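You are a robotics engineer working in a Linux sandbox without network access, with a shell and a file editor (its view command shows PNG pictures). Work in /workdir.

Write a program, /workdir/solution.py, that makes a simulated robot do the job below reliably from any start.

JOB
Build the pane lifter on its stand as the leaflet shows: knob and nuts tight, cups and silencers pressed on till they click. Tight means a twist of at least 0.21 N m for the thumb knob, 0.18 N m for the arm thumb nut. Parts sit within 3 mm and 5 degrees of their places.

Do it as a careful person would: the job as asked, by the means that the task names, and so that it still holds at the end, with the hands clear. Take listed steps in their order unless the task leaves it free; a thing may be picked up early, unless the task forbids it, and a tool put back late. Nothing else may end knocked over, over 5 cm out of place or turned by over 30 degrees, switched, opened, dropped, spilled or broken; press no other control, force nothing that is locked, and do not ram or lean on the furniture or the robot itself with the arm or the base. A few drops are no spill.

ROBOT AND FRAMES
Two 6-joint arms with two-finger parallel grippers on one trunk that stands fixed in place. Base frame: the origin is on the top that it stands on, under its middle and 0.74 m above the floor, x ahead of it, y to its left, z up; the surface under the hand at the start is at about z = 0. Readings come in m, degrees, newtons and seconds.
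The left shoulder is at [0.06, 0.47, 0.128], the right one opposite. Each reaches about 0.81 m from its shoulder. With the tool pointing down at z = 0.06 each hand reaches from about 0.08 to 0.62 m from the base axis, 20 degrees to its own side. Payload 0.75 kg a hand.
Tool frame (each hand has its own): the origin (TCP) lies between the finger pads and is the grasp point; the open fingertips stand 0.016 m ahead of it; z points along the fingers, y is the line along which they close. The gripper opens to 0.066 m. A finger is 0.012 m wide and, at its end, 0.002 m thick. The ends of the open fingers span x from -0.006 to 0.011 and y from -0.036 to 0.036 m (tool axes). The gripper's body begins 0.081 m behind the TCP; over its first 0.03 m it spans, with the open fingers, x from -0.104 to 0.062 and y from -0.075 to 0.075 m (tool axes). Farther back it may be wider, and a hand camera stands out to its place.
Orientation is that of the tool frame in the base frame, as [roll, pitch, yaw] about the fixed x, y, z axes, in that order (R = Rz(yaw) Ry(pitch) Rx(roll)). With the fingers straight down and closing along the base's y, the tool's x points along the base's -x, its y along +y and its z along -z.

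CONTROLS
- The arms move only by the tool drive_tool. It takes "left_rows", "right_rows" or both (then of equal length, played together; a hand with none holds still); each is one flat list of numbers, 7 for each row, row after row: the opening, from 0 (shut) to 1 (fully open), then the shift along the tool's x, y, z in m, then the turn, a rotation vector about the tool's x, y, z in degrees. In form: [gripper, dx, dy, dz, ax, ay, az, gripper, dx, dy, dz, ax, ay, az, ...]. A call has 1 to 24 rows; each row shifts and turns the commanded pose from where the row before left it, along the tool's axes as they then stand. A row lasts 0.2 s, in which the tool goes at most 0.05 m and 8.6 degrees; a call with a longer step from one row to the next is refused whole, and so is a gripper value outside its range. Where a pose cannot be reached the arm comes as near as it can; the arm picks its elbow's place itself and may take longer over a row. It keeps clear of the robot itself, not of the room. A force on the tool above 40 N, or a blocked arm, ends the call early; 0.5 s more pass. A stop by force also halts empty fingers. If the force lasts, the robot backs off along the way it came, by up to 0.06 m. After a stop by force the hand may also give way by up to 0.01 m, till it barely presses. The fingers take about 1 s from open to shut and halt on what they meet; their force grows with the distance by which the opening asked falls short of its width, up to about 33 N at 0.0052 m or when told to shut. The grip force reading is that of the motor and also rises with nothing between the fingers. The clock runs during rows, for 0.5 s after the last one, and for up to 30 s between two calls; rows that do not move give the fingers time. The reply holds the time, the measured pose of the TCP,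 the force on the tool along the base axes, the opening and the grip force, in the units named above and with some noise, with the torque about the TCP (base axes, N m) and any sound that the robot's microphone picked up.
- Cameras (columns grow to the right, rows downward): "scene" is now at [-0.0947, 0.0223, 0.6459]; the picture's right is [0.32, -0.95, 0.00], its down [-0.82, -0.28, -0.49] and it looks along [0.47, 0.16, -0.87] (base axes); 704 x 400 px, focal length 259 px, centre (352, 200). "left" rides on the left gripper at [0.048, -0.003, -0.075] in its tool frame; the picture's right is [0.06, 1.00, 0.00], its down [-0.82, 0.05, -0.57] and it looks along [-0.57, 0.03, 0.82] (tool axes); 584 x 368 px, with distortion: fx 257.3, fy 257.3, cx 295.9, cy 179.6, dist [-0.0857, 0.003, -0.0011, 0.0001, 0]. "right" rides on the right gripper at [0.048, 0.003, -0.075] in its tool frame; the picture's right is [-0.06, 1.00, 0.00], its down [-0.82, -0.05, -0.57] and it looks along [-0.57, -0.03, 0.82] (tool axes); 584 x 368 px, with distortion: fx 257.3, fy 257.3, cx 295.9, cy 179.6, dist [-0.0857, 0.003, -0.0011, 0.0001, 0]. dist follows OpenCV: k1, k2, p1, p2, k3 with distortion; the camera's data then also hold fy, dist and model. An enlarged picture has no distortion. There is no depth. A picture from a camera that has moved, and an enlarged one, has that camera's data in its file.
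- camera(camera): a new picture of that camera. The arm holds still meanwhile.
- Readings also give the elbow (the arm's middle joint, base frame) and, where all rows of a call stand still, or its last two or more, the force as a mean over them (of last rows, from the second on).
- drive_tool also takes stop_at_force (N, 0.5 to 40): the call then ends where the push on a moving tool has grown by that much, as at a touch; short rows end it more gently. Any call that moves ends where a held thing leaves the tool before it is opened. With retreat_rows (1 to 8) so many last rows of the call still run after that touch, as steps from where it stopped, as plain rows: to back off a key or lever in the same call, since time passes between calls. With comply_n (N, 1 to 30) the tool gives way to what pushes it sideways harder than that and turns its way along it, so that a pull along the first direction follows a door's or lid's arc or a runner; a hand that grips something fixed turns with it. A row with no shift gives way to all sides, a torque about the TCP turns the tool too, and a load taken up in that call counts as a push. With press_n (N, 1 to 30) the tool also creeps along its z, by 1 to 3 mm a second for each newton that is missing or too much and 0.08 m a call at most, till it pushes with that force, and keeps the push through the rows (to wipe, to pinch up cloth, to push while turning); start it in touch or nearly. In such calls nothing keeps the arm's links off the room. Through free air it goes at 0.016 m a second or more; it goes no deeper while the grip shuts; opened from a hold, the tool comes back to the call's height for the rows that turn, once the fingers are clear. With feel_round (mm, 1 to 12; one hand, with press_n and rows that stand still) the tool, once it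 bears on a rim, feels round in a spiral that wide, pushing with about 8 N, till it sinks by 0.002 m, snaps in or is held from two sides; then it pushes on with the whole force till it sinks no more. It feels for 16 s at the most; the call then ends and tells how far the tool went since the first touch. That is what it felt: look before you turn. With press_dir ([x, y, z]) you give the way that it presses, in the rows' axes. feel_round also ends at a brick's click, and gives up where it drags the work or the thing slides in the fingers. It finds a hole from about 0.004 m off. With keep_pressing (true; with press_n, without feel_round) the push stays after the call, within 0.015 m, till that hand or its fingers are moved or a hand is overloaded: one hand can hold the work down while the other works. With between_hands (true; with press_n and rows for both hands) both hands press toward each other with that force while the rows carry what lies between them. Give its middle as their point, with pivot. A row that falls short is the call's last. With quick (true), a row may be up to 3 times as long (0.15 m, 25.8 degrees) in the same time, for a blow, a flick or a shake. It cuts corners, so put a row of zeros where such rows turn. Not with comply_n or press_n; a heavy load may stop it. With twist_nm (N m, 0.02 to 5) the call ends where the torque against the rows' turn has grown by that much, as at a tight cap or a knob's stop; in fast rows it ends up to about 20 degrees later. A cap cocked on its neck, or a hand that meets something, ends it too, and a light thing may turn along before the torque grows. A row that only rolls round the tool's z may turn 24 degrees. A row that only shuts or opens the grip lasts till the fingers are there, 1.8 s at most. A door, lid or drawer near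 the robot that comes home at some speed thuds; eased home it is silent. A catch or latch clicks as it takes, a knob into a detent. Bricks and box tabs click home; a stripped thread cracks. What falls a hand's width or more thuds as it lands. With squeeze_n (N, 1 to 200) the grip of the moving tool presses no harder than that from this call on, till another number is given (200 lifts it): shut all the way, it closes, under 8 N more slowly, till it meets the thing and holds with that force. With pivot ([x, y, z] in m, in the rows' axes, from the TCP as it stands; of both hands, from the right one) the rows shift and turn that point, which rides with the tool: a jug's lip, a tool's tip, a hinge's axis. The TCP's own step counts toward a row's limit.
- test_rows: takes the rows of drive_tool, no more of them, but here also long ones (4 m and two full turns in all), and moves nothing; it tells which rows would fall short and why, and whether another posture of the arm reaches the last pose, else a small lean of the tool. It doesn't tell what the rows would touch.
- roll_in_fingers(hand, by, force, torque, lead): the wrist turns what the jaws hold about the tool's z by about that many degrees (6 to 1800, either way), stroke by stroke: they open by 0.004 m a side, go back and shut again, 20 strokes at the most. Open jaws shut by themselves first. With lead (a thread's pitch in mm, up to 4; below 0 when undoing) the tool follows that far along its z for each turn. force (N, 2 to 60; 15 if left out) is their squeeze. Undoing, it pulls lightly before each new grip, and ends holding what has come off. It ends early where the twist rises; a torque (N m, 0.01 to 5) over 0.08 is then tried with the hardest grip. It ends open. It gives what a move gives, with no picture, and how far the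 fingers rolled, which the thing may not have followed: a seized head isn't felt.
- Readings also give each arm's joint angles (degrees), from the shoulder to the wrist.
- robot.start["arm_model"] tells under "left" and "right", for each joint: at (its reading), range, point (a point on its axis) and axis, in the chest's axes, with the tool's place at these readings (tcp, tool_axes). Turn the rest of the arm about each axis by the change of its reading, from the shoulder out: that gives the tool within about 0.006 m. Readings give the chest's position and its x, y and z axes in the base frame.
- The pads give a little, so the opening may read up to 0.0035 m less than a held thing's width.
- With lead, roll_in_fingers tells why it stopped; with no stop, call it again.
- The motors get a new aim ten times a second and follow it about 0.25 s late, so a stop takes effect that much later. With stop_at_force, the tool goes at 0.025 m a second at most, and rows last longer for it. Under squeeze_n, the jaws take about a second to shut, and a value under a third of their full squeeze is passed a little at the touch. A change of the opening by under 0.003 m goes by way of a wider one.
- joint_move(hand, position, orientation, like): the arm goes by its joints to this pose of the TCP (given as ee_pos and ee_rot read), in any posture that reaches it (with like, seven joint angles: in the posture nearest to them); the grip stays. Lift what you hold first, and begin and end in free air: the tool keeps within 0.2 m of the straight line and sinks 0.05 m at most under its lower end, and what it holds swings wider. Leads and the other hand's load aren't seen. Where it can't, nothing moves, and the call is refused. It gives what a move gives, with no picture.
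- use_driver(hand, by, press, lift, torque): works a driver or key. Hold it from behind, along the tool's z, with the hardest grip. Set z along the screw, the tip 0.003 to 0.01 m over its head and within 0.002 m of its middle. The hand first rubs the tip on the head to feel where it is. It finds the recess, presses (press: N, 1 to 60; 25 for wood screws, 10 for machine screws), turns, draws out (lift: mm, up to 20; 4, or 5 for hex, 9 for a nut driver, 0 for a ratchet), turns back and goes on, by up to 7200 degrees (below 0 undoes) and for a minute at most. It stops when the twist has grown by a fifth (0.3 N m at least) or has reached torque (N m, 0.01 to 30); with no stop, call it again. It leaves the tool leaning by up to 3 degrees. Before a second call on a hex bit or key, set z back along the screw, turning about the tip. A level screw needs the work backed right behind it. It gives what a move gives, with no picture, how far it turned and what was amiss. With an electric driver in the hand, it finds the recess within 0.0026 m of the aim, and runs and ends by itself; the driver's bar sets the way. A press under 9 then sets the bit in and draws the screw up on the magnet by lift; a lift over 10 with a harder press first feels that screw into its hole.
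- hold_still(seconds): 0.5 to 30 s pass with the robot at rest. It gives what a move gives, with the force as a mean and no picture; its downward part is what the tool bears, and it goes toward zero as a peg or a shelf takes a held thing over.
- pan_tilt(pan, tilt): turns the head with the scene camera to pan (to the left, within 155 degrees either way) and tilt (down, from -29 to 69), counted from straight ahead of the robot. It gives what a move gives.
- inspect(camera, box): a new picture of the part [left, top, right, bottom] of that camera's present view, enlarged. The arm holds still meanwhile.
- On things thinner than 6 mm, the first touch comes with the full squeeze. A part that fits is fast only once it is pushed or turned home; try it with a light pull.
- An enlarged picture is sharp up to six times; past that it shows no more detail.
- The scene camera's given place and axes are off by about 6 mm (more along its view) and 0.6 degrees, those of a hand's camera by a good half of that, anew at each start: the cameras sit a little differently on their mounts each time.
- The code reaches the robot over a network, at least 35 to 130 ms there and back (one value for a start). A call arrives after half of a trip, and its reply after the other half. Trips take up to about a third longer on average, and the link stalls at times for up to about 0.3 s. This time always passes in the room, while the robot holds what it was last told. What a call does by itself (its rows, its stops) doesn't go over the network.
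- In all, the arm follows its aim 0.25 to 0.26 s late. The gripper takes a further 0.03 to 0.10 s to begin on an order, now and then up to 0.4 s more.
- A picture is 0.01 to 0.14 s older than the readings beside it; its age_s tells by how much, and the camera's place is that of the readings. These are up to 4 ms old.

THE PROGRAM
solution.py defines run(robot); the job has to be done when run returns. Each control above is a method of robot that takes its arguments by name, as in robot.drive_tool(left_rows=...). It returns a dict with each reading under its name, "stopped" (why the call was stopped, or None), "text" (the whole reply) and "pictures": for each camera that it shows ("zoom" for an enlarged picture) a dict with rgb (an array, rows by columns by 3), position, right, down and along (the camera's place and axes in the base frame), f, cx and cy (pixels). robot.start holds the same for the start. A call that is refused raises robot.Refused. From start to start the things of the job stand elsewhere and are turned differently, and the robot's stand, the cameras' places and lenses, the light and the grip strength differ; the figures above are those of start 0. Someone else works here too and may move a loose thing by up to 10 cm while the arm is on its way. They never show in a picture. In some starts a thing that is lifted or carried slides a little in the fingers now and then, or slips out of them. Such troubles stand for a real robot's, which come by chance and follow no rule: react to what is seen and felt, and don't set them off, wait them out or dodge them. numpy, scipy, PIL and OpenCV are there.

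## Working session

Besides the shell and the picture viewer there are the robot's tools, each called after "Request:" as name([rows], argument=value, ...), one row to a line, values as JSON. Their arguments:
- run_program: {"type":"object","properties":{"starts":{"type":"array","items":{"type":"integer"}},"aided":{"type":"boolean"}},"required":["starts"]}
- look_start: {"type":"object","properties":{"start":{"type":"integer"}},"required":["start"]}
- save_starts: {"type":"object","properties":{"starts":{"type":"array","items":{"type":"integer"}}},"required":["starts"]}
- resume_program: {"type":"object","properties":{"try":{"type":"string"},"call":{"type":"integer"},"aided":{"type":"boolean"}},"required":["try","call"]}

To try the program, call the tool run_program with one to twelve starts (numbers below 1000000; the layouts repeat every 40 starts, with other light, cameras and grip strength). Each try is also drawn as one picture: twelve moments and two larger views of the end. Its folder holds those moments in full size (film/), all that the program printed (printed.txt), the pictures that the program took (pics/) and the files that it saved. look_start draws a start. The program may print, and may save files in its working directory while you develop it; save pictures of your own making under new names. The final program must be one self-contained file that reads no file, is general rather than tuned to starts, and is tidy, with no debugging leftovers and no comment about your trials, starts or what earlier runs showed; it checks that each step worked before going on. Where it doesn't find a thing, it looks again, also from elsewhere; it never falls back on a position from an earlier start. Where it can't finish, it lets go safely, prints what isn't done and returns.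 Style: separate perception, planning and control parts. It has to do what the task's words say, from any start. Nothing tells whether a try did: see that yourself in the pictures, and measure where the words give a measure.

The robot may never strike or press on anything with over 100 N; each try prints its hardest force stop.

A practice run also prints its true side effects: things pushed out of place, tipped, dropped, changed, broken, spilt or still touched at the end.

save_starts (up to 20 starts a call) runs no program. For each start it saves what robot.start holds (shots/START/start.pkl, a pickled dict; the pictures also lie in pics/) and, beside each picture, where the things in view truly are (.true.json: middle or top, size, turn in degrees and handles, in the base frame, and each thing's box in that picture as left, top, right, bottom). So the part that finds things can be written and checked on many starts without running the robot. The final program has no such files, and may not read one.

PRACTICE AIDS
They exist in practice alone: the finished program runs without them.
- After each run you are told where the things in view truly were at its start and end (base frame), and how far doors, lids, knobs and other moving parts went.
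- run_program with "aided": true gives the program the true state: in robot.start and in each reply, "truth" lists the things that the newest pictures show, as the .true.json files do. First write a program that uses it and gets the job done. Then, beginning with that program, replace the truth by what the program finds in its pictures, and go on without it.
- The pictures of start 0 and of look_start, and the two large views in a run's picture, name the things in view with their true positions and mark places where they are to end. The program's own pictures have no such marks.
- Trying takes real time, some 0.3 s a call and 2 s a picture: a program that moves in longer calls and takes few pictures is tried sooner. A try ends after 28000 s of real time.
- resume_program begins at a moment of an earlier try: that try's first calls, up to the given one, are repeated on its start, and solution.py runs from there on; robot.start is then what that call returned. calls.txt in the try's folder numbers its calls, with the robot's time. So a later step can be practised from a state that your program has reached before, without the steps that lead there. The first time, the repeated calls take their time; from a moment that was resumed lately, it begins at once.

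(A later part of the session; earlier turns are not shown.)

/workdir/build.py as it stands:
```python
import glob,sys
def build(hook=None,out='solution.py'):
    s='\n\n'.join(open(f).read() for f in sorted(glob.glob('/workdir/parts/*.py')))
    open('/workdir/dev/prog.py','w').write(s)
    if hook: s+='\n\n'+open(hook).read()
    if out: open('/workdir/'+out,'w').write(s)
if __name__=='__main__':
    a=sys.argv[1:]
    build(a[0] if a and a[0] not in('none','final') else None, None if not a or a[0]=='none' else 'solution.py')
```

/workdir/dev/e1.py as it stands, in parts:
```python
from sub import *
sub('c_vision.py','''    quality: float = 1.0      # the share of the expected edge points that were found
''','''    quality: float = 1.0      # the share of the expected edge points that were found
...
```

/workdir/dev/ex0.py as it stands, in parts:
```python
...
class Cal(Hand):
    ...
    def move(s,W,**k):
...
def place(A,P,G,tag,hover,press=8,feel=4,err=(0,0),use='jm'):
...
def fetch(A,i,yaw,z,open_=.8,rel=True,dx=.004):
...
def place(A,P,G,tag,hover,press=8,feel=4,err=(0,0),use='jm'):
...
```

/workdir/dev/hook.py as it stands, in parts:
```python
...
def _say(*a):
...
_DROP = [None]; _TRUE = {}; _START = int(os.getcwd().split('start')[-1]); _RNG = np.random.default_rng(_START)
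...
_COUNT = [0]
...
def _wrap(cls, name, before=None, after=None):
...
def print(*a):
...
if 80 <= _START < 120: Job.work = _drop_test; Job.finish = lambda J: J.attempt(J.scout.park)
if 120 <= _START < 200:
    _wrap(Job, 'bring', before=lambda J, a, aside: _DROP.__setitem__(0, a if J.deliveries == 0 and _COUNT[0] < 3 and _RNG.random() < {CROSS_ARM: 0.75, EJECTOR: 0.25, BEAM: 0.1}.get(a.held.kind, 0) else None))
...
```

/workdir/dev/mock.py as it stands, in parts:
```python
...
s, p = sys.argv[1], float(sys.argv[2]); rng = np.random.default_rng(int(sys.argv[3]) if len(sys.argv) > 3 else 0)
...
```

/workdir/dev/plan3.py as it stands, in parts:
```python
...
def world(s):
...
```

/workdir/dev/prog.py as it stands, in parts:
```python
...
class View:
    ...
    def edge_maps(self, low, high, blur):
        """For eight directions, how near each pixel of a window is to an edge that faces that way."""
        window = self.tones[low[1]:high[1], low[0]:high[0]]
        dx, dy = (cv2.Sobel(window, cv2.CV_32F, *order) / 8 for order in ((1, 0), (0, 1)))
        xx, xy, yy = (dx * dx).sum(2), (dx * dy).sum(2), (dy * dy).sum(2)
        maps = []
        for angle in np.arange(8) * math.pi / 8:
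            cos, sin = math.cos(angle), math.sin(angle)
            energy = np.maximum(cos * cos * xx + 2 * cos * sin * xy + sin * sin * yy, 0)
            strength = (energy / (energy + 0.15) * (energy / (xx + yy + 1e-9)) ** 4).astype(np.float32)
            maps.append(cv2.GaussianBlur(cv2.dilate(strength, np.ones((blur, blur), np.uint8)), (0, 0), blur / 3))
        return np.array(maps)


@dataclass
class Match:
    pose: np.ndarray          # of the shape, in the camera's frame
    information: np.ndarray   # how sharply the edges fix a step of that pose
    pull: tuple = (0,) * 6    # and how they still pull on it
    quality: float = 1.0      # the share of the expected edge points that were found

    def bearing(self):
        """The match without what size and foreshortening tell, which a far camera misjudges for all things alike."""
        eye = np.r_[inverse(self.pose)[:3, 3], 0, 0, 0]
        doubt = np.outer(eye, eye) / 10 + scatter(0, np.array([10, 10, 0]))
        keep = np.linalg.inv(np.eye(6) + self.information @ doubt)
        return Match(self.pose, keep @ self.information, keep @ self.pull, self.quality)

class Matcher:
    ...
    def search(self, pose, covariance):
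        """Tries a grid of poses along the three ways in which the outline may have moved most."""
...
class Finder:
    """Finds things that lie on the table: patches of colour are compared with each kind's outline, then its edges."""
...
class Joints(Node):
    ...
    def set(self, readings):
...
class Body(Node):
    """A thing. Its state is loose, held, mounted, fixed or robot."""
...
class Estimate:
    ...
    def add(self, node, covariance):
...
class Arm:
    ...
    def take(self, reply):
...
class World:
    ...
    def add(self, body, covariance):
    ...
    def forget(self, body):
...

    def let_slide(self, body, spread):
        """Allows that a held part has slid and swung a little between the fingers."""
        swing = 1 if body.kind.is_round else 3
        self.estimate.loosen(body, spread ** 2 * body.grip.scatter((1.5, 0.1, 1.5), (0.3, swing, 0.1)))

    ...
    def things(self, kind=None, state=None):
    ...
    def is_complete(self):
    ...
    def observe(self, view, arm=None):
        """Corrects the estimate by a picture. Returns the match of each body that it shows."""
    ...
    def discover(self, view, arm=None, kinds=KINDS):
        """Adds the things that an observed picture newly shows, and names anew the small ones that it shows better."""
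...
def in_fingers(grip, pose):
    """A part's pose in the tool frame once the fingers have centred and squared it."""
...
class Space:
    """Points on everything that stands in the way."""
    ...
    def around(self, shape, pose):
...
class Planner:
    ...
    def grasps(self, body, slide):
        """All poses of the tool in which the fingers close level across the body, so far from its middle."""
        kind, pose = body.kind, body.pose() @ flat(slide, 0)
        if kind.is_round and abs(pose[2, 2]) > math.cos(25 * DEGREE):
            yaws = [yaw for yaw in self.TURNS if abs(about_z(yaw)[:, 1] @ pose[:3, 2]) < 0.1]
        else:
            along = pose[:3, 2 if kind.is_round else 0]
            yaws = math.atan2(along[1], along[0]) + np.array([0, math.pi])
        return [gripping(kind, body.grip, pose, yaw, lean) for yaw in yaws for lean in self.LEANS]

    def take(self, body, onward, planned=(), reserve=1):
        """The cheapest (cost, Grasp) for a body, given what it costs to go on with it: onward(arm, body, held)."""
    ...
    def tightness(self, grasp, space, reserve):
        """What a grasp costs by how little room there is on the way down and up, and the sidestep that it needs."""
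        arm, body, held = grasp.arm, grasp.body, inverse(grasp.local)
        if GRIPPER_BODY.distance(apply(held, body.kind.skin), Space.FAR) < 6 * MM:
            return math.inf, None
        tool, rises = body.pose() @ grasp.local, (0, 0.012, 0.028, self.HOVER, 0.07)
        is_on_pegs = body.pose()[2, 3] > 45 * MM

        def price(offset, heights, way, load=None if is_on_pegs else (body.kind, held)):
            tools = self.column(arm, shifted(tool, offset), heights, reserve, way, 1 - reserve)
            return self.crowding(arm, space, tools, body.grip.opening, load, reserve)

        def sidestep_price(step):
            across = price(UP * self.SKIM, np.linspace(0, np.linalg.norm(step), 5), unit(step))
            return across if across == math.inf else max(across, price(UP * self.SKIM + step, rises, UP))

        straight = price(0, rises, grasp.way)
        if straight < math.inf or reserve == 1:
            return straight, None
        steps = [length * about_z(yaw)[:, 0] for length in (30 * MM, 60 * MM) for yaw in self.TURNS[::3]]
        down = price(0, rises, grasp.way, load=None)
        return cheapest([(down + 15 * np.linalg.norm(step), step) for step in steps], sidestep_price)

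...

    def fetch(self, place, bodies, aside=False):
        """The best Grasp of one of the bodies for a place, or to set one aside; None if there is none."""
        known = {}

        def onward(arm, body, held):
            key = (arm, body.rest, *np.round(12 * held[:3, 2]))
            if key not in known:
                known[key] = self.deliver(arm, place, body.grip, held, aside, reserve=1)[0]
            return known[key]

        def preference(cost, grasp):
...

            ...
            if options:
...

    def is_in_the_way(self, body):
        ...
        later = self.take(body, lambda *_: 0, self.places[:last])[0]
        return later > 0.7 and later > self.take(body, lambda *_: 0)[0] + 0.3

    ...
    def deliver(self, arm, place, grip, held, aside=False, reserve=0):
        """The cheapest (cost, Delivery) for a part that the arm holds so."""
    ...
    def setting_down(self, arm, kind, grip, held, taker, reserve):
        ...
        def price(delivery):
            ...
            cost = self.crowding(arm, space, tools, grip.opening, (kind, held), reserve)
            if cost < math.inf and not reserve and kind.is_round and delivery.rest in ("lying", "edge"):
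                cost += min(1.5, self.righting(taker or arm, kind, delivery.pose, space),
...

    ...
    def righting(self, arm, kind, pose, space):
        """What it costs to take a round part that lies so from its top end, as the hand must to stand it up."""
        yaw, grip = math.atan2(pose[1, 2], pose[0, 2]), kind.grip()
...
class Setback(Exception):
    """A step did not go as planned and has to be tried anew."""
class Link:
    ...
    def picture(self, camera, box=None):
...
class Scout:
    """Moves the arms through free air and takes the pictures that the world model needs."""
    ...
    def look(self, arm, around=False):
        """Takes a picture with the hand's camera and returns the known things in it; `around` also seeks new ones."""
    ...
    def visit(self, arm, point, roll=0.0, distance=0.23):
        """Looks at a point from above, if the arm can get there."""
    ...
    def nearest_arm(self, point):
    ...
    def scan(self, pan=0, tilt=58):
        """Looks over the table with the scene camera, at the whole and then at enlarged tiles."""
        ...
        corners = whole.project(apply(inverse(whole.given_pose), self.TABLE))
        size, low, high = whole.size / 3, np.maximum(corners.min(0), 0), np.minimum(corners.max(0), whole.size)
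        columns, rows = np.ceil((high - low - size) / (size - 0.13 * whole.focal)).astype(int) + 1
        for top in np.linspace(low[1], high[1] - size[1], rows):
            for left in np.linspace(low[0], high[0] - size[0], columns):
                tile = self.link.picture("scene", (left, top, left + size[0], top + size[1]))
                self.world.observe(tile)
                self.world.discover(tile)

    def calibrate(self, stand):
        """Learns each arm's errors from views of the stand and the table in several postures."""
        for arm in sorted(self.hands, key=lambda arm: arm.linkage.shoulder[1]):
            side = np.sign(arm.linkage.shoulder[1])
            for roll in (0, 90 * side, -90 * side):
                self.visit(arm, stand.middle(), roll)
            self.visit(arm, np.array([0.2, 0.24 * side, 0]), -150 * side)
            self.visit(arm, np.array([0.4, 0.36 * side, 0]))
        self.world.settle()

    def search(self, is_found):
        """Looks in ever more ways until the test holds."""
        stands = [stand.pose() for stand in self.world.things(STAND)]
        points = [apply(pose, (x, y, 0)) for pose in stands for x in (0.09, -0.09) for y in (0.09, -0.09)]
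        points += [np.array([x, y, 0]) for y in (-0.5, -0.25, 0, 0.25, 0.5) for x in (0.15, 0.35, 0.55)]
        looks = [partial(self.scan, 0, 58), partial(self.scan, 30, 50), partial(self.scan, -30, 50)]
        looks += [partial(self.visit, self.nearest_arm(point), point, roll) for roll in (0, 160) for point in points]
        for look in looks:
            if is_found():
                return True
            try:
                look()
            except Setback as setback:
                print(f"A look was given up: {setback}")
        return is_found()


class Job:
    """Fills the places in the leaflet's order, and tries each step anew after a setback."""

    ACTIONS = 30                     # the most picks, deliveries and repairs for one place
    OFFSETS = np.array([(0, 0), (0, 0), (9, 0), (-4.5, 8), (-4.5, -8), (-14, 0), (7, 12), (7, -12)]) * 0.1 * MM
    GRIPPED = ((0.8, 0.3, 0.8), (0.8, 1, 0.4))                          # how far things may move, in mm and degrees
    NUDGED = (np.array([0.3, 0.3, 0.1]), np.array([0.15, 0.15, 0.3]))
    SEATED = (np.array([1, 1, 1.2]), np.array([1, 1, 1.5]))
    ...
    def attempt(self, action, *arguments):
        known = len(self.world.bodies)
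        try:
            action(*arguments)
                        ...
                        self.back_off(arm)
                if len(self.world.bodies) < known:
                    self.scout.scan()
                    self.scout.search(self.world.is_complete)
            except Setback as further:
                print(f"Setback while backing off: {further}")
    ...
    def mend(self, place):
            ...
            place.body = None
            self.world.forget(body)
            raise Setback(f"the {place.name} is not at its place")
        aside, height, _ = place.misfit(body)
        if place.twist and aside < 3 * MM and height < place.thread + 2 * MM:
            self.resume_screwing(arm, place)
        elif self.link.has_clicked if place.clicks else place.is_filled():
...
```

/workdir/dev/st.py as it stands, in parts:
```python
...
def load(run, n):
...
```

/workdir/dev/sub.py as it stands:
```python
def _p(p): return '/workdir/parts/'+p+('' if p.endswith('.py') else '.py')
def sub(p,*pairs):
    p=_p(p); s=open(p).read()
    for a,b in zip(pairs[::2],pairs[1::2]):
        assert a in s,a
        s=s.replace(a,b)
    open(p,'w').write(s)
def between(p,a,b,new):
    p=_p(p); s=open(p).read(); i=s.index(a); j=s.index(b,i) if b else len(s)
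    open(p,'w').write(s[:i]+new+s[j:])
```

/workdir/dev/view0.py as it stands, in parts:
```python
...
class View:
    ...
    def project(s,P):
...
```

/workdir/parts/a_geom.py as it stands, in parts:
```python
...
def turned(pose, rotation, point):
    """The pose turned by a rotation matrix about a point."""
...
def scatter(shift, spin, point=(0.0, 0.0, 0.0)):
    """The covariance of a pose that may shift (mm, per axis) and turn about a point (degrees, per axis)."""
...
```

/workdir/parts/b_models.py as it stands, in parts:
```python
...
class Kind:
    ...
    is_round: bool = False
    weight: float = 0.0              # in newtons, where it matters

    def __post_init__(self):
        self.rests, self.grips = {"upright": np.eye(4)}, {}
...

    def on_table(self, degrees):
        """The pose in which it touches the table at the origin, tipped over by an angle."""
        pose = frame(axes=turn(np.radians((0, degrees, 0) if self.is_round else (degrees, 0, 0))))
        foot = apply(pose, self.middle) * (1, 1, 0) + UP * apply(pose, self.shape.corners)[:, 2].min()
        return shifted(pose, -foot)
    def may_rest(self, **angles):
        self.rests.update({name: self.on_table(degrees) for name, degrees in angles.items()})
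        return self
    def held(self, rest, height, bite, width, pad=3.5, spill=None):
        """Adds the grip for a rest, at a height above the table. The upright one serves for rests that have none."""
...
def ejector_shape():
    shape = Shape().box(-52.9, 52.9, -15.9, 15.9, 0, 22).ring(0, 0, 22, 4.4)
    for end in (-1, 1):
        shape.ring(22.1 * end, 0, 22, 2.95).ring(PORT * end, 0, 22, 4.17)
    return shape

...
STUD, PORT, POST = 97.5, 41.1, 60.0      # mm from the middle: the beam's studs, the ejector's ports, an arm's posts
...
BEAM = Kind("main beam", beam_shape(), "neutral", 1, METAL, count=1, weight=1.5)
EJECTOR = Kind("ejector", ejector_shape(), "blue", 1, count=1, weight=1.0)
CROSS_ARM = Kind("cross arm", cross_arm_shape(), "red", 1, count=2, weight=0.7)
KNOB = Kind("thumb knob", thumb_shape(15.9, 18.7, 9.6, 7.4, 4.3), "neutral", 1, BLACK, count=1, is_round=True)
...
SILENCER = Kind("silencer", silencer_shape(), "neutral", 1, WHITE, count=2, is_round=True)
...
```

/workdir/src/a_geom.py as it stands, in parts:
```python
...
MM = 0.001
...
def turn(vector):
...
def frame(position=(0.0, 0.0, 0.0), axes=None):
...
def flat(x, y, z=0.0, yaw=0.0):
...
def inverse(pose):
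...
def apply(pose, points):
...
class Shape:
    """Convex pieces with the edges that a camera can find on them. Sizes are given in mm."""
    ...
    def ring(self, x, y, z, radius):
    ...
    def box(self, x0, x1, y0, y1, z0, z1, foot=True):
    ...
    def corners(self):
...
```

```bash
cd /workdir/dev; ls -la /tmp/m.png; cp /tmp/m.png strips.png 2>/dev/null; python3 -c "import cv2; print(cv2.__version__)"; grep -n "    def ring" -A12 ../parts/a_geom.py; grep -n "^def apply\|^def turned\|^def downward\|^def heading\|^def about_y" -A5 ../parts/a_geom.py; grep -n "^EJECTOR\|^BEAM" ../parts/b_models.py; cat mock.py | cut -c1-220
```

```text
-rw-r--r-- 1 agent agent 416447 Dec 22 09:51 /tmp/m.png
4.12.0
187:    def ring(self, x, y, z, radius, weight=1):
188-        self.rings += [np.array([x, y, z, radius]) * MM] * weight
189-        return self
190-
191-    def hull(self, corners):
192-        self.solids.append(Solid(np.array(corners, float) * MM))
193-        return self
194-
195-    def box(self, x0, x1, y0, y1, z0, z1, foot=True):
196-        plan = [(x0, y0), (x1, y0), (x1, y1), (x0, y1)]
197-        for z in (z0, z1) if foot else (z1,):
198-            self.outline([(x, y, z) for x, y in plan])
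199-        return self.hull([(x, y, z) for x, y in plan for z in (z0, z1)])
43:def about_y(angle):
44-    cos, sin = math.cos(angle), math.sin(angle)
45-    return np.array([[cos, 0, sin], [0, 1, 0], [-sin, 0, cos]])
46-
47-
48-def about_z(angle):
--
57:def downward(yaw, lean=0.0):
58-    """The axes of a tool that points down with its x away from a heading, then leans toward that heading."""
59-    return about_z(yaw) @ about_y(math.pi - lean)
60-
61-
62-def inverse(pose):
--
66:def apply(pose, points):
67-    return np.asarray(points, float) @ pose[:3, :3].T + pose[:3, 3]
68-
69-
70-def nudge(step):
71-    """A pose from three shifts and a rotation vector."""
--
94:def turned(pose, rotation, point):
95-    """The pose turned by a rotation matrix about a point."""
96-    return frame(point - rotation @ point, rotation) @ pose
97-
98-
99:def heading(pose):
100-    return math.atan2(pose[1, 0], pose[0, 0])
101-
102-
103-def tilt(pose):
104-    return math.acos(np.clip(pose[2, 2], -1, 1))
154:BEAM = Kind("main beam", beam_shape(), "neutral", 1, METAL, count=1, weight=1.5)
155:EJECTOR = Kind("ejector", ejector_shape(), "blue", 1, count=1, weight=1.0)
163:BEAM.may_rest(lying=90).held("upright", 6, 3.5, 32).held("lying", 25, 4, 12, spill=("upright", 50))
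164:EJECTOR.may_rest(lying=90).held("upright", 10, 4, 32).held("lying", 25, 4, 22, spill=("upright", 42))
"""smoke test of the job layer: ideal arms, no pictures, random faults"""
import sys, pickle, time, os
exec(open('/workdir/dev/prog.py').read())
s, p = sys.argv[1], float(sys.argv[2]); rng = np.random.default_rng(int(sys.argv[3]) if len(sys.argv) > 3 else 0)
class Fake:
    class Refused(Exception): pass
    def __init__(f):
        f.start = pickle.load(open(f'/workdir/shots/{s}/start.pkl', 'rb')); f.cmd = {}; f.q = {}; f.w = {}; f.strokes = 0; f.floor = None; f.t = 0
    def setup(f):
        for a in W.arms.values(): f.cmd[a.side] = a.linkage.forward(a.readings); f.q[a.side] = a.readings.copy(); f.w[a.side] = 0.066
    def settle(f, side):
        a = W.arms[side]; q = a.linkage.inverse(f.cmd[side])
        if q is None: print('UNREACHABLE'); return
        q = q - Hand.SAG * a.linkage.weight(q); w = q - f.q[side]; play = Hand.PLAY + Hand.PLAY_PER_LOAD * np.abs(a.linkage.weight(q))
        q = f.q[side] + np.sign(w) * np.maximum(np.abs(w) - play, 0); T = a.linkage.forward(q)
        if f.floor is not None and a.held:
            h = (T @ a.held.local)[2, 3]
            if h < f.floor: q = a.linkage.inverse(shifted(T, UP * (f.floor - h)))
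        f.q[side] = q
    def reply(f, stopped=None, heard=None):
        r = dict(stopped=stopped, heard=heard, time=f.t); f.t += 1
        for side, a in W.arms.items():
            T = a.linkage.forward(f.q[side])
            if a.held and rng.random() < p / 10: f.w[side] = 0.0; r['stopped'] = 'the held thing left the tool'; lost.append(a.held)
            r.update({side + '_ee_pos': T[:3, 3], side + '_ee_rot': Rotation.from_matrix(T[:3, :3]).as_euler('xyz', degrees=True), side + '_joint angles': a.linkage.to_readings(f.q[side]), side + '_gripper_width': f.w[si
            if a.held and a.held.kind in (CUP, SILENCER) and rng.random() < 0.3: r['heard'] = 'snap'
        if rng.random() < p / 20: r['stopped'] = 'force'
        return r
    def joint_move(f, hand, position, orientation, like):
        f.cmd[hand] = frame(position, Rotation.from_euler('xyz', orientation, degrees=True).as_matrix()); f.settle(hand); return f.reply()
    def drive_tool(f, left_rows=None, right_rows=None, twist_nm=None):
        side = 'left' if left_rows else 'right'; rows = np.reshape(left_rows or right_rows, (-1, 7)); a = W.arms[side]
        assert len(rows) <= 24 and np.all(np.linalg.norm(rows[:, 1:4], axis=1) <= 0.05) and 0 <= rows[:, 0].min() and rows[:, 0].max() <= 1
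        for r in rows:
            assert np.linalg.norm(r[4:]) <= (24 if not r[1:6].any() else 8.6), r
            f.cmd[side] = f.cmd[side] @ nudge(np.r_[r[1:4], np.radians(r[4:])])
        if len(rows) == 24 and np.abs(rows[:, 1:4]).max() < 0.005 and rng.random() < 0.6: f.floor = None
        f.settle(side)
        if rows[-1, 0] > 0: f.w[side] = rows[-1, 0] * 0.066
        elif not a.held:
            near = [b for b in W.bodies if b.kind.count and np.linalg.norm(apply(b.pose(), b.grip.point) - apply(a.tool(), UP * 0.01)) < 0.02]
            f.w[side] = min(near, key=lambda b: np.linalg.norm(apply(b.pose(), b.grip.point) - a.tool()[:3, 3])).grip.width if near else 0.0
        if twist_nm:
            f.strokes += 1
            if f.strokes % 3 == 0:
                f.cmd[side] = f.cmd[side] @ flat(0, 0, 0, -1); f.settle(side); return f.reply('the torque grew')
        return f.reply()
    def pan_tilt(f, **k): return f.reply()
F = Fake(); lost = []
init = Job.__init__
def _init(J, robot):
    global W, JOB
    init(J, robot); W = J.world; JOB = J; F.setup()
    for n, T, st, rest, sc in pickle.load(open(f'/workdir/dev/w{s}.pkl', 'rb')):
        b = W.add(Body([k for k in KINDS + (LEAFLET,) if k.name == n][0], None, T, st, rest), scatter(1, 1)); b.score = sc; home[b] = (T, rest)
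home = {}
Job.__init__ = _init
def look(S, arm, around=False): return {} if rng.random() < p else {b: Match(None, None) for b in W.bodies}
def scan(S, *a):
    S.park()
    for b, (T, rest) in list(home.items()):
        if b not in W.bodies:
            n = W.add(Body(b.kind, None, T, 'loose', rest), scatter(1, 1)); n.score = 1.5; home[n] = home.pop(b)
World.observe = lambda W, v, arm=None: look(None, arm); Link.picture = lambda *a: None; World.refind = lambda *a: None; Scout.look = look; Scout.scan = scan; Scout.calibrate = lambda *a: None; Hand.twist = lambda H: rng.
ent = Job.enter
def enter(J, arm, d, entry, end, enough):
    F.floor = d.place.seat()[2, 3] + entry if rng.random() < 0.4 else None
    try: ent(J, arm, d, entry, end, enough)
    finally: F.floor = None
Job.enter = enter; Job.is_fast = lambda J, a: rng.random() < 0.7
conf = Job.confirm
def confirm(J, a, pl): conf(J, a, pl); print('done', pl.name, end='; ')
Job.confirm = confirm
t = time.time(); run(F); print(time.time() - t, F.t)
```

```bash
cd /workdir/dev; cat > e43.py <<'EOF'
from sub import *
sub('b_models',
'''    weight: float = 0.0              # in newtons, where it matters
''','''    weight: float = 0.0              # in newtons, where it matters
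    label: str = ""                  # the lettering on its long sides, where only that tells its top from its bottom
''',
'''    def on_table(self, degrees):
        """The pose in which it touches the table at the origin, tipped over by an angle."""
        pose = frame(axes=turn(np.radians((0, degrees, 0) if self.is_round else (degrees, 0, 0))))
''','''    def on_table(self, degrees, endwise=False):
        """The pose in which it touches the table at the origin, tipped over by an angle."""
        pose = frame(axes=turn(np.radians((0, degrees, 0) if self.is_round or endwise else (degrees, 0, 0))))
''',
"{name: self.on_table(degrees) for name, degrees in angles.items()}", '{name: self.on_table(degrees, name == "edge") for name, degrees in angles.items()}',
'''    shape = Shape().box(-52.9, 52.9, -15.9, 15.9, 0, 22).ring(0, 0, 22, 4.4)
    for end in (-1, 1):
        shape.ring(22.1 * end, 0, 22, 2.95).ring(PORT * end, 0, 22, 4.17)
''','''    shape = Shape().box(-52.9, 52.9, -15.9, 15.9, 0, 22)
    for x, radius in ((0, 4.4), (22.1, 2.95), (-22.1, 2.95), (PORT, 4.17), (-PORT, 4.17)):
        shape.ring(x, 0, 22, radius).ring(x, 0, 0, radius)
''',
'count=1, weight=1.0)','count=1, weight=1.0, label="EJECTOR")',
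'EJECTOR.may_rest(lying=90).held("upright", 10, 4, 32).held("lying", 25, 4, 22, spill=("upright", 42))',
'EJECTOR.may_rest(lying=90, edge=90, inverted=180).held("upright", 10, 4, 32)\nEJECTOR.held("lying", 25, 4, 22, spill=("upright", 42))')
sub('c_vision',
'''        return np.array(maps)

''','''        return np.array(maps)

    def lettering(self, kind, pose):
        """How well the label on the side of a part that faces the camera reads upright, and how well upside down."""
        side, grain = np.sign(inverse(pose)[1, 3]), 0.25 * MM
        down, across = np.mgrid[-9 * MM:9 * MM:grain, -24 * MM:24 * MM:grain]
        points = kind.middle + np.dstack([-side * across, np.full_like(across, side * kind.span / 2), -down])
        strip = cv2.remap(self.rgb[..., 0], self.project(apply(pose, points)).astype(np.float32), None, cv2.INTER_CUBIC)
        text = cv2.putText(np.zeros((80, 400), np.uint8), kind.label, (10, 60), cv2.FONT_HERSHEY_SIMPLEX, 2, 255, 8)
        left, top, width, height = cv2.boundingRect(text)
        size = [round(length / grain) for length in LETTERING]
        text = cv2.resize(text[top:top + height, left:left + width], size, interpolation=cv2.INTER_AREA)
        text = cv2.GaussianBlur(text, (0, 0), 1.5)
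        return [cv2.matchTemplate(strip, way, cv2.TM_CCOEFF_NORMED).max() for way in (text, cv2.flip(text, -1))]

''')
sub('d_world',
'''    def let_slide(self, body, spread):''','''    def turn_over(self, body):
        """Takes in that what was held to be the top of a loose part is its bottom."""
        kind = body.kind
        poses = [body.local @ turned(np.eye(4), turn(math.pi * axis), kind.middle) for axis in np.eye(3)[:2]]
        body.rest, body.local = max(((rest, pose) for rest in kind.rests for pose in poses),
                                    key=lambda way: kind.rests[way[0]][2, :3] @ way[1][2, :3])

    def let_slide(self, body, spread):''')
sub('e_plan',
'''            along = pose[:3, 2 if kind.is_round else 0]
''','''            along = pose[:3, 2 if kind.is_round or body.rest == "edge" else 0]
''',
"is_on_pegs = body.pose()[2, 3] > 45 * MM","is_on_pegs = apply(body.pose(), body.kind.shape.corners)[:, 2].min() > 40 * MM",
"return later > 0.7 and later > self.take(body, lambda *_: 0)[0] + 0.3","return later > 0.7 and later >= self.take(body, lambda *_: 0)[0] + 0.3",
'''if cost < math.inf and not reserve and kind.is_round and delivery.rest in ("lying", "edge"):''',
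'''if cost < math.inf and not reserve and delivery.rest in {"lying", "edge"} - set(kind.grips):''',
"What it costs to take a round part that lies so from its top end","What it costs to take a part that lies so from the side of its top")
sub('g_job',
'''        size, low, high = whole.size / 3, np.maximum(corners.min(0), 0), np.minimum(corners.max(0), whole.size)
        columns, rows = np.ceil((high - low - size) / (size - 0.13 * whole.focal)).astype(int) + 1
        for top in np.linspace(low[1], high[1] - size[1], rows):
            for left in np.linspace(low[0], high[0] - size[0], columns):
                tile = self.link.picture("scene", (left, top, left + size[0], top + size[1]))
                self.world.observe(tile)
                self.world.discover(tile)
''','''        size, low, high = whole.size / 3, np.maximum(corners.min(0), 0), np.minimum(corners.max(0), whole.size)
        columns, rows = np.ceil((high - low - size) / (size - 0.13 * whole.focal)).astype(int) + 1
        low, high = low + size / 2, high - size / 2

        def middles():
            yield from ((x, y) for y in np.linspace(low[1], high[1], rows) for x in np.linspace(low[0], high[0], columns))
            for body in self.world.things(state="loose"):
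                if not body.kind.is_round and (body.score < Finder.SURE or body.rest != "upright"):
                    yield whole.project(apply(inverse(whole.given_pose), body.middle()))

        for middle in middles():
            tile = self.enlarged("scene", whole, middle)
            self.world.observe(tile)
            self.world.discover(tile)

    def enlarged(self, camera, whole, middle):
        """A picture of what a view shows around a pixel, three times as large."""
        size = whole.size / 3
        corner = np.clip(middle - size / 2, 0, whole.size - size)
        return self.link.picture(camera, np.r_[corner, corner + size])

    def read_label(self, body):
        """Sees by its lettering which way up a part lies, from as many sides as that takes."""
        arm = self.nearest_arm(body.middle())
        for roll in (0, 90, -90, 45, -45, 160):
            if body in self.world.bodies and body in self.visit(arm, body.middle(), roll, 0.17):
                whole = self.link.picture(arm.side)
                pose = inverse(arm.camera.pose()) @ body.pose()
                tile = self.enlarged(arm.side, whole, whole.project(apply(pose, body.kind.middle)))
                upright, inverted = tile.lettering(body.kind, inverse(tile.given_pose) @ whole.given_pose @ pose)
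                if max(upright, inverted) > max(0.5, min(upright, inverted) + 0.15):
                    if inverted > upright:
                        self.world.turn_over(body)
                    body.detail = tile.focal / np.linalg.norm(pose[:3, 3])
                    return
        print(f"The label of the {body.kind.name} could not be read")
''',
'''    def fetch(self, place, bodies, aside=False):
        grasp = self.planner.fetch(place, bodies, aside)
''','''    def fetch(self, place, bodies, aside=False):
        if place.kind.label and not aside:
            for body in bodies:
                self.scout.read_label(body)
            if not set(bodies) <= set(self.world.bodies):
                raise Setback(f"the {place.kind.name} is not as it was seen")
        grasp = self.planner.fetch(place, bodies, aside)
''',
'''                self.world.forget(body)
                self.scout.look(arm, around=True)
            raise Setback(f"the {body.kind.name} is not as it was seen")''',
'''                self.world.forget(body)
                self.scout.look(arm, around=True)
            if not self.world.is_complete():
                self.scout.visit(arm, body.middle(), 0, 0.27)
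            raise Setback(f"the {body.kind.name} is not as it was seen")''')
EOF
python3 e43.py; grep -n "^PORT\|^STUD\|^POST\|^FINGER\|^BLACK\|^METAL" ../parts/*.py; sed -n 1,14p ../parts/b_models.py; grep -n "rings" -B3 -A8 ../parts/a_geom.py | sed -n 20,70p
```

```text
../parts/b_models.py:146:STUD, PORT, POST = 97.5, 41.1, 60.0      # mm from the middle: the beam's studs, the ejector's ports, an arm's posts
../parts/b_models.py:147:BLACK, METAL, WHITE = (-9.0, -0.75), (-0.9, 0.5), (-0.3, 9.0)
../parts/b_models.py:148:FINGERTIP = 15 * MM                      # the fingertips stand so far ahead of the TCP
../parts/b_models.py:149:FINGER_GAP = 12 * MM                     # by so much the fingers open wider than a part
# ======================================================================================
# Models of the parts, the furniture and the gripper (mm, z up from the underside)
# ======================================================================================

@dataclass
class Grip:
    """How the fingers hold a part: they close along the y axis of a frame on it."""

    pose: np.ndarray
    bite: float                      # how far the fingertips go past that frame
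    width: float                     # what the opening reads then
    opening: float                   # how wide they open to pass the part
    pad: float                       # where along the tool's x the pads hold it
    spill: tuple = None              # a rest, and a pose from which the part falls into it when it is let go
192-        self.solids.append(Solid(np.array(corners, float) * MM))
193-        return self
194-
195-    def box(self, x0, x1, y0, y1, z0, z1, foot=True):
196-        plan = [(x0, y0), (x1, y0), (x1, y1), (x0, y1)]
--
253-        """Points on the edges seen from the eye, about pitch radians apart, and the edges' directions."""
254-        starts, ends = self.contours(eye).transpose(1, 0, 2)
255-        line, share = spread_out(np.minimum(np.linalg.norm(unit(ends - eye) - unit(starts - eye), axis=1) / pitch, 60))
256:        rings = np.array(self.rings).reshape(-1, 4)
257:        counts = np.minimum(2 * np.pi * rings[:, 3] / np.linalg.norm(rings[:, :3] - eye, axis=1) / pitch, 72)
258-        ring, turns = spread_out(counts * (counts >= 5))
259-        cos, sin = np.cos(2 * np.pi * turns), np.sin(2 * np.pi * turns)
260-        points = np.vstack([starts[line] + share[:, None] * (ends - starts)[line],
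261:                            rings[ring, :3] + rings[ring, 3:] * np.array([cos, sin, 0 * cos]).T])
262-        tangents = np.vstack([unit(ends - starts)[line], np.array([-sin, cos, 0 * cos]).T])
263-        shown = ~self.hides(eye, points, -0.03 * MM)
264-        return points[shown], tangents[shown]
265-
266-
267-class Group:
268-    """Several shapes, each with its pose, whose edges are sought together."""
269-
```

```bash
cd /workdir/dev; cat > e44.py <<'EOF'
from sub import *
sub('b_models','''FINGERTIP = 15 * MM ''','''LETTERING = (39 * MM, 6.5 * MM)          # the length and height of a label's text
FINGERTIP = 15 * MM ''')
sub('g_job','''            if not self.world.is_complete():
                self.scout.visit(arm, body.middle(), 0, 0.27)
''','',
'''        known = len(self.world.bodies)
''','''        known = list(self.world.bodies)
''',
'''                if len(self.world.bodies) < known:
                    self.scout.scan()
                    self.scout.search(self.world.is_complete)
''','''                if len(self.world.bodies) < len(known):
                    self.scout.seek([body for body in known if body not in self.world.bodies])
''',
'''        return is_found()

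''','''        return is_found()

    def seek(self, lost):
        """Looks for parts that have been lost: first where they last were, then over the whole table."""
        for point in [body.middle() * (1, 1, 0) for body in lost]:
            self.visit(self.nearest_arm(point), point, 0, 0.27)
        self.scan()
        self.search(self.world.is_complete)

''',
'''        low, high = low + size / 2, high - size / 2

        def middles():
            yield from ((x, y) for y in np.linspace(low[1], high[1], rows) for x in np.linspace(low[0], high[0], columns))
''','''        across, down = map(np.linspace, low + size / 2, high - size / 2, counts)

        def middles():
            yield from ((x, y) for y in down for x in across)
''',"columns, rows = np.ceil(","counts = np.ceil(")
EOF
python3 e44.py; python3 ../build.py none; cat > t8.py <<'EOF'
from st import *
im = cv2.imread('strips.png')[..., ::-1]
for name, (r, c) in dict(up1=(0,2), up2=(0,3), inv1=(1,0), inv2=(1,1), inv3=(1,2), inv4=(1,3), none1=(0,0), none2=(2,0)).items():
    v = View.__new__(View); v.rgb = np.ascontiguousarray(im[r*130:(r+1)*130, c*400:(c+1)*400]); v.focal = 5000.; v.centre = np.array([200., 65.])
    pose = frame((0, .011, 1.016), np.array([[1,0,0],[0,0,-1],[0,1,0.]]))
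    print(name, np.round(v.lettering(EJECTOR, pose), 2).tolist())
P = load('042_start123', 182); W = P.world
e = W.things(EJECTOR)[0]; W.forget(e); pl = P.places[1]
import time
rng = np.random.default_rng(0)
for i in range(8):
    xy = rng.uniform((0.15, 0.2), (0.5, 0.45)); rest = 'upright'
    b = W.add(Body(EJECTOR, None, flat(*xy, 0, rng.uniform(0, 6.3)) @ EJECTOR.rests[rest], 'loose', rest), scatter(1, 1)); b.score = 1.5
    if Space(W, b).around(EJECTOR.shape, b.pose()) < 0.003: W.forget(b); continue
    m = b.middle(); W.turn_over(b); assert np.allclose(m, b.middle()); out = [b.rest, b.middle()[:2] * 1000]; t = time.time()
    for step in range(6):
        g = P.fetch(pl, [b])
        if g is None: out.append('NO GRASP'); break
        held = in_fingers(b.grip, inverse(g.local)); ln = np.degrees(math.acos(-(b.pose() @ g.local)[2, 2]))
        W.move(b, g.arm.fingers, held, 'held', scatter(1, 1))
        c, d = P.deliver(g.arm, pl, b.grip, held)
        out.append('%s lean %.0f -> %s %s' % (g.arm.side, ln, 'MOUNT' if d.place else d.rest, d.pose[:2, 3] * 1000))
        if d.place: break
        W.move(b, None, d.pose, 'loose', scatter(1, 1)); b.rest = d.rest
    print(*out, 't %.0f' % (time.time() - t), sep='; '); W.forget(b)
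for rest in EJECTOR.rests:
    b = Body(EJECTOR, None, flat(.3, .3, 0, 1) @ EJECTOR.rests[rest], 'loose', rest); z = b.local[:3, 2]; W.turn_over(b); print(rest, '->', b.rest, z @ b.local[:3, 2], (b.local @ inverse(EJECTOR.rests[b.rest]))[2].round(3))
EOF
OMP_NUM_THREADS=1 python3 t8.py
```

```text
up1 [0.5400000214576721, 0.27000001072883606]
up2 [0.5299999713897705, 0.2800000011920929]
inv1 [0.23000000417232513, 0.46000000834465027]
inv2 [0.17000000178813934, 0.5]
inv3 [0.17000000178813934, 0.5]
inv4 [0.11999999731779099, 0.5699999928474426]
none1 [0.20000000298023224, 0.1599999964237213]
none2 [0.2199999988079071, 0.2199999988079071]
inverted; [362.3 382.4]; left lean 45 -> edge [129. 200.]; left lean 45 -> MOUNT [408.1  81.8]; t 1
inverted; [477.3 404. ]; left lean 0 -> inverted [140. 200.]; left lean 45 -> edge [129. 200.]; left lean 45 -> MOUNT [408.1  81.8]; t 1
inverted; [254.9 305.7]; left lean 45 -> edge [129. 200.]; left lean 45 -> MOUNT [408.1  81.8]; t 1
inverted; [193.5 367.7]; left lean 45 -> edge [129. 200.]; left lean 45 -> MOUNT [408.1  81.8]; t 1
upright -> inverted -1.0 [ 0.  0.  1. -0.]
lying -> lying -1.0 [-0.  0.  1.  0.]
edge -> edge -1.0 [-0.  0.  1.  0.]
inverted -> upright -1.0 [ 0. -0.  1.  0.]
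```

```bash
cd /workdir/dev; cat > t9.py <<'EOF'
import cv2, numpy as np, itertools
im = cv2.imread('strips.png')[..., 2]
S = [(cv2.resize(im[r*130+20:(r+1)*130-20, c*400+80:(c+1)*400-80], None, fx=.8, fy=.8, interpolation=cv2.INTER_AREA), r) for r, c in ((0,2),(0,3),(1,0),(1,1),(1,3))]
res=[]
for font, L, H, th, bl in itertools.product((0, 2), (37.5,38,38.5,39,39.5), (6,6.5,7,7.5), (6,8,10), (1.5, 2.5)):
    text = cv2.putText(np.zeros((80, 400), np.uint8), 'EJECTOR', (10, 60), font, 2, 255, th); l,t,w,h = cv2.boundingRect(text)
    text = cv2.GaussianBlur(cv2.resize(text[t:t+h, l:l+w], (round(L*4), round(H*4)), interpolation=cv2.INTER_AREA), (0,0), bl)
    sc = np.array([[cv2.matchTemplate(s if not r else cv2.flip(s,-1), w_, cv2.TM_CCOEFF_NORMED).max() for w_ in (text, cv2.flip(text,-1))] for s, r in S])
    res.append((round(float((sc[:,0]-sc[:,1]).mean()),3), sc.mean(0).round(2).tolist(), font, L, H, th, bl))
for r in sorted(res)[::-1][:8]: print(r)
EOF
python3 t9.py
```

```text
(0.517, [0.7300000190734863, 0.20999999344348907], 2, 37.5, 6, 10, 1.5)
(0.515, [0.7300000190734863, 0.20999999344348907], 2, 38, 6, 10, 1.5)
(0.494, [0.7300000190734863, 0.23000000417232513], 2, 37.5, 6, 10, 2.5)
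(0.494, [0.699999988079071, 0.20999999344348907], 2, 37.5, 6.5, 10, 1.5)
(0.491, [0.699999988079071, 0.20999999344348907], 2, 38.5, 6, 10, 1.5)
(0.49, [0.699999988079071, 0.20999999344348907], 2, 38, 6.5, 10, 1.5)
(0.488, [0.7200000286102295, 0.23000000417232513], 2, 38, 6, 10, 2.5)
(0.486, [0.7200000286102295, 0.23000000417232513], 2, 37.5, 6, 8, 1.5)
```

```bash
cd /workdir/dev; cat > e45.py <<'EOF'
from sub import *
sub('b_models','LETTERING = (39 * MM, 6.5 * MM)          #','LETTERING = (38 * MM, 6 * MM)            #')
sub('c_vision','cv2.FONT_HERSHEY_SIMPLEX, 2, 255, 8)','cv2.FONT_HERSHEY_DUPLEX, 2, 255, 10)')
sub('g_job','max(0.5, min(upright, inverted) + 0.15)','max(0.45, min(upright, inverted) + 0.15)')
s=open('hook.py').read()
a=s.index("if 120 <= _START < 200:")
s=s[:a]+'''_lett = View.lettering; _SWAP = [160 <= _START < 200 and _START % 2]
def _lettering(V, kind, pose):
    r = _lett(V, kind, pose); _say(' LABEL %.2f %.2f' % tuple(r), 'swapped' * int(_SWAP[0]))
    if _SWAP[0] and max(r) > max(0.45, min(r) + 0.15): _SWAP[0] = 0; return r[::-1]
    return r
View.lettering = _lettering
if 120 <= _START < 200:
    _ODDS, _MOST, _DO = ({CROSS_ARM: 0.85}, 3, (BEAM, EJECTOR, KNOB, CROSS_ARM)) if _START < 160 else ({EJECTOR: 1}, 2, (BEAM, EJECTOR, SILENCER))
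    _wrap(Job, 'bring', before=lambda J, a, aside: _DROP.__setitem__(0, a if J.deliveries == 0 and a.held.rest == 'upright' and _COUNT[0] < _MOST and _RNG.random() < _ODDS.get(a.held.kind, 0) else None))
    _wrap(Job, 'pick', before=lambda J, g: _DROP.__setitem__(0, None))
    _fill = Job.fill; Job.ACTIONS = 20
    Job.fill = lambda J, p: _fill(J, p) if p.kind in _DO and p.name != 'right silencer' else setattr(p, 'is_done', True)
'''
open('hook.py','w').write(s)
s=open('mock.py').read()
s=s.replace("Scout.calibrate = lambda *a: None;","Scout.calibrate = Scout.read_label = lambda *a: None;")
open('mock.py','w').write(s)
EOF
python3 e45.py; sed -i 's/MEND|SIDESTEP/MEND|LABEL|SIDESTEP/' ev; cd ..; python3 build.py dev/hook.py; cp -r parts parts_043; awk 'length>120' parts/*.py; cd dev; OMP_NUM_THREADS=1 timeout 500 python3 mock.py 3 0.03 2>&1 | tail -5 | cut -c1-400
```

```text
done main beam; Setback: the left arm was stopped: the held thing left the tool
done thumb knob; done left cross arm; done right cross arm; done left thumb nut; done right thumb nut; done left silencer; done right silencer; Setback: the left arm was stopped: the held thing left the tool
Setback: the left arm was stopped: force
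done near left sleeve; done far right sleeve; done near right sleeve; done far left cup; done near left cup; done far right cup; done near right cup; The pane lifter is built.
21.202003479003906 659
```

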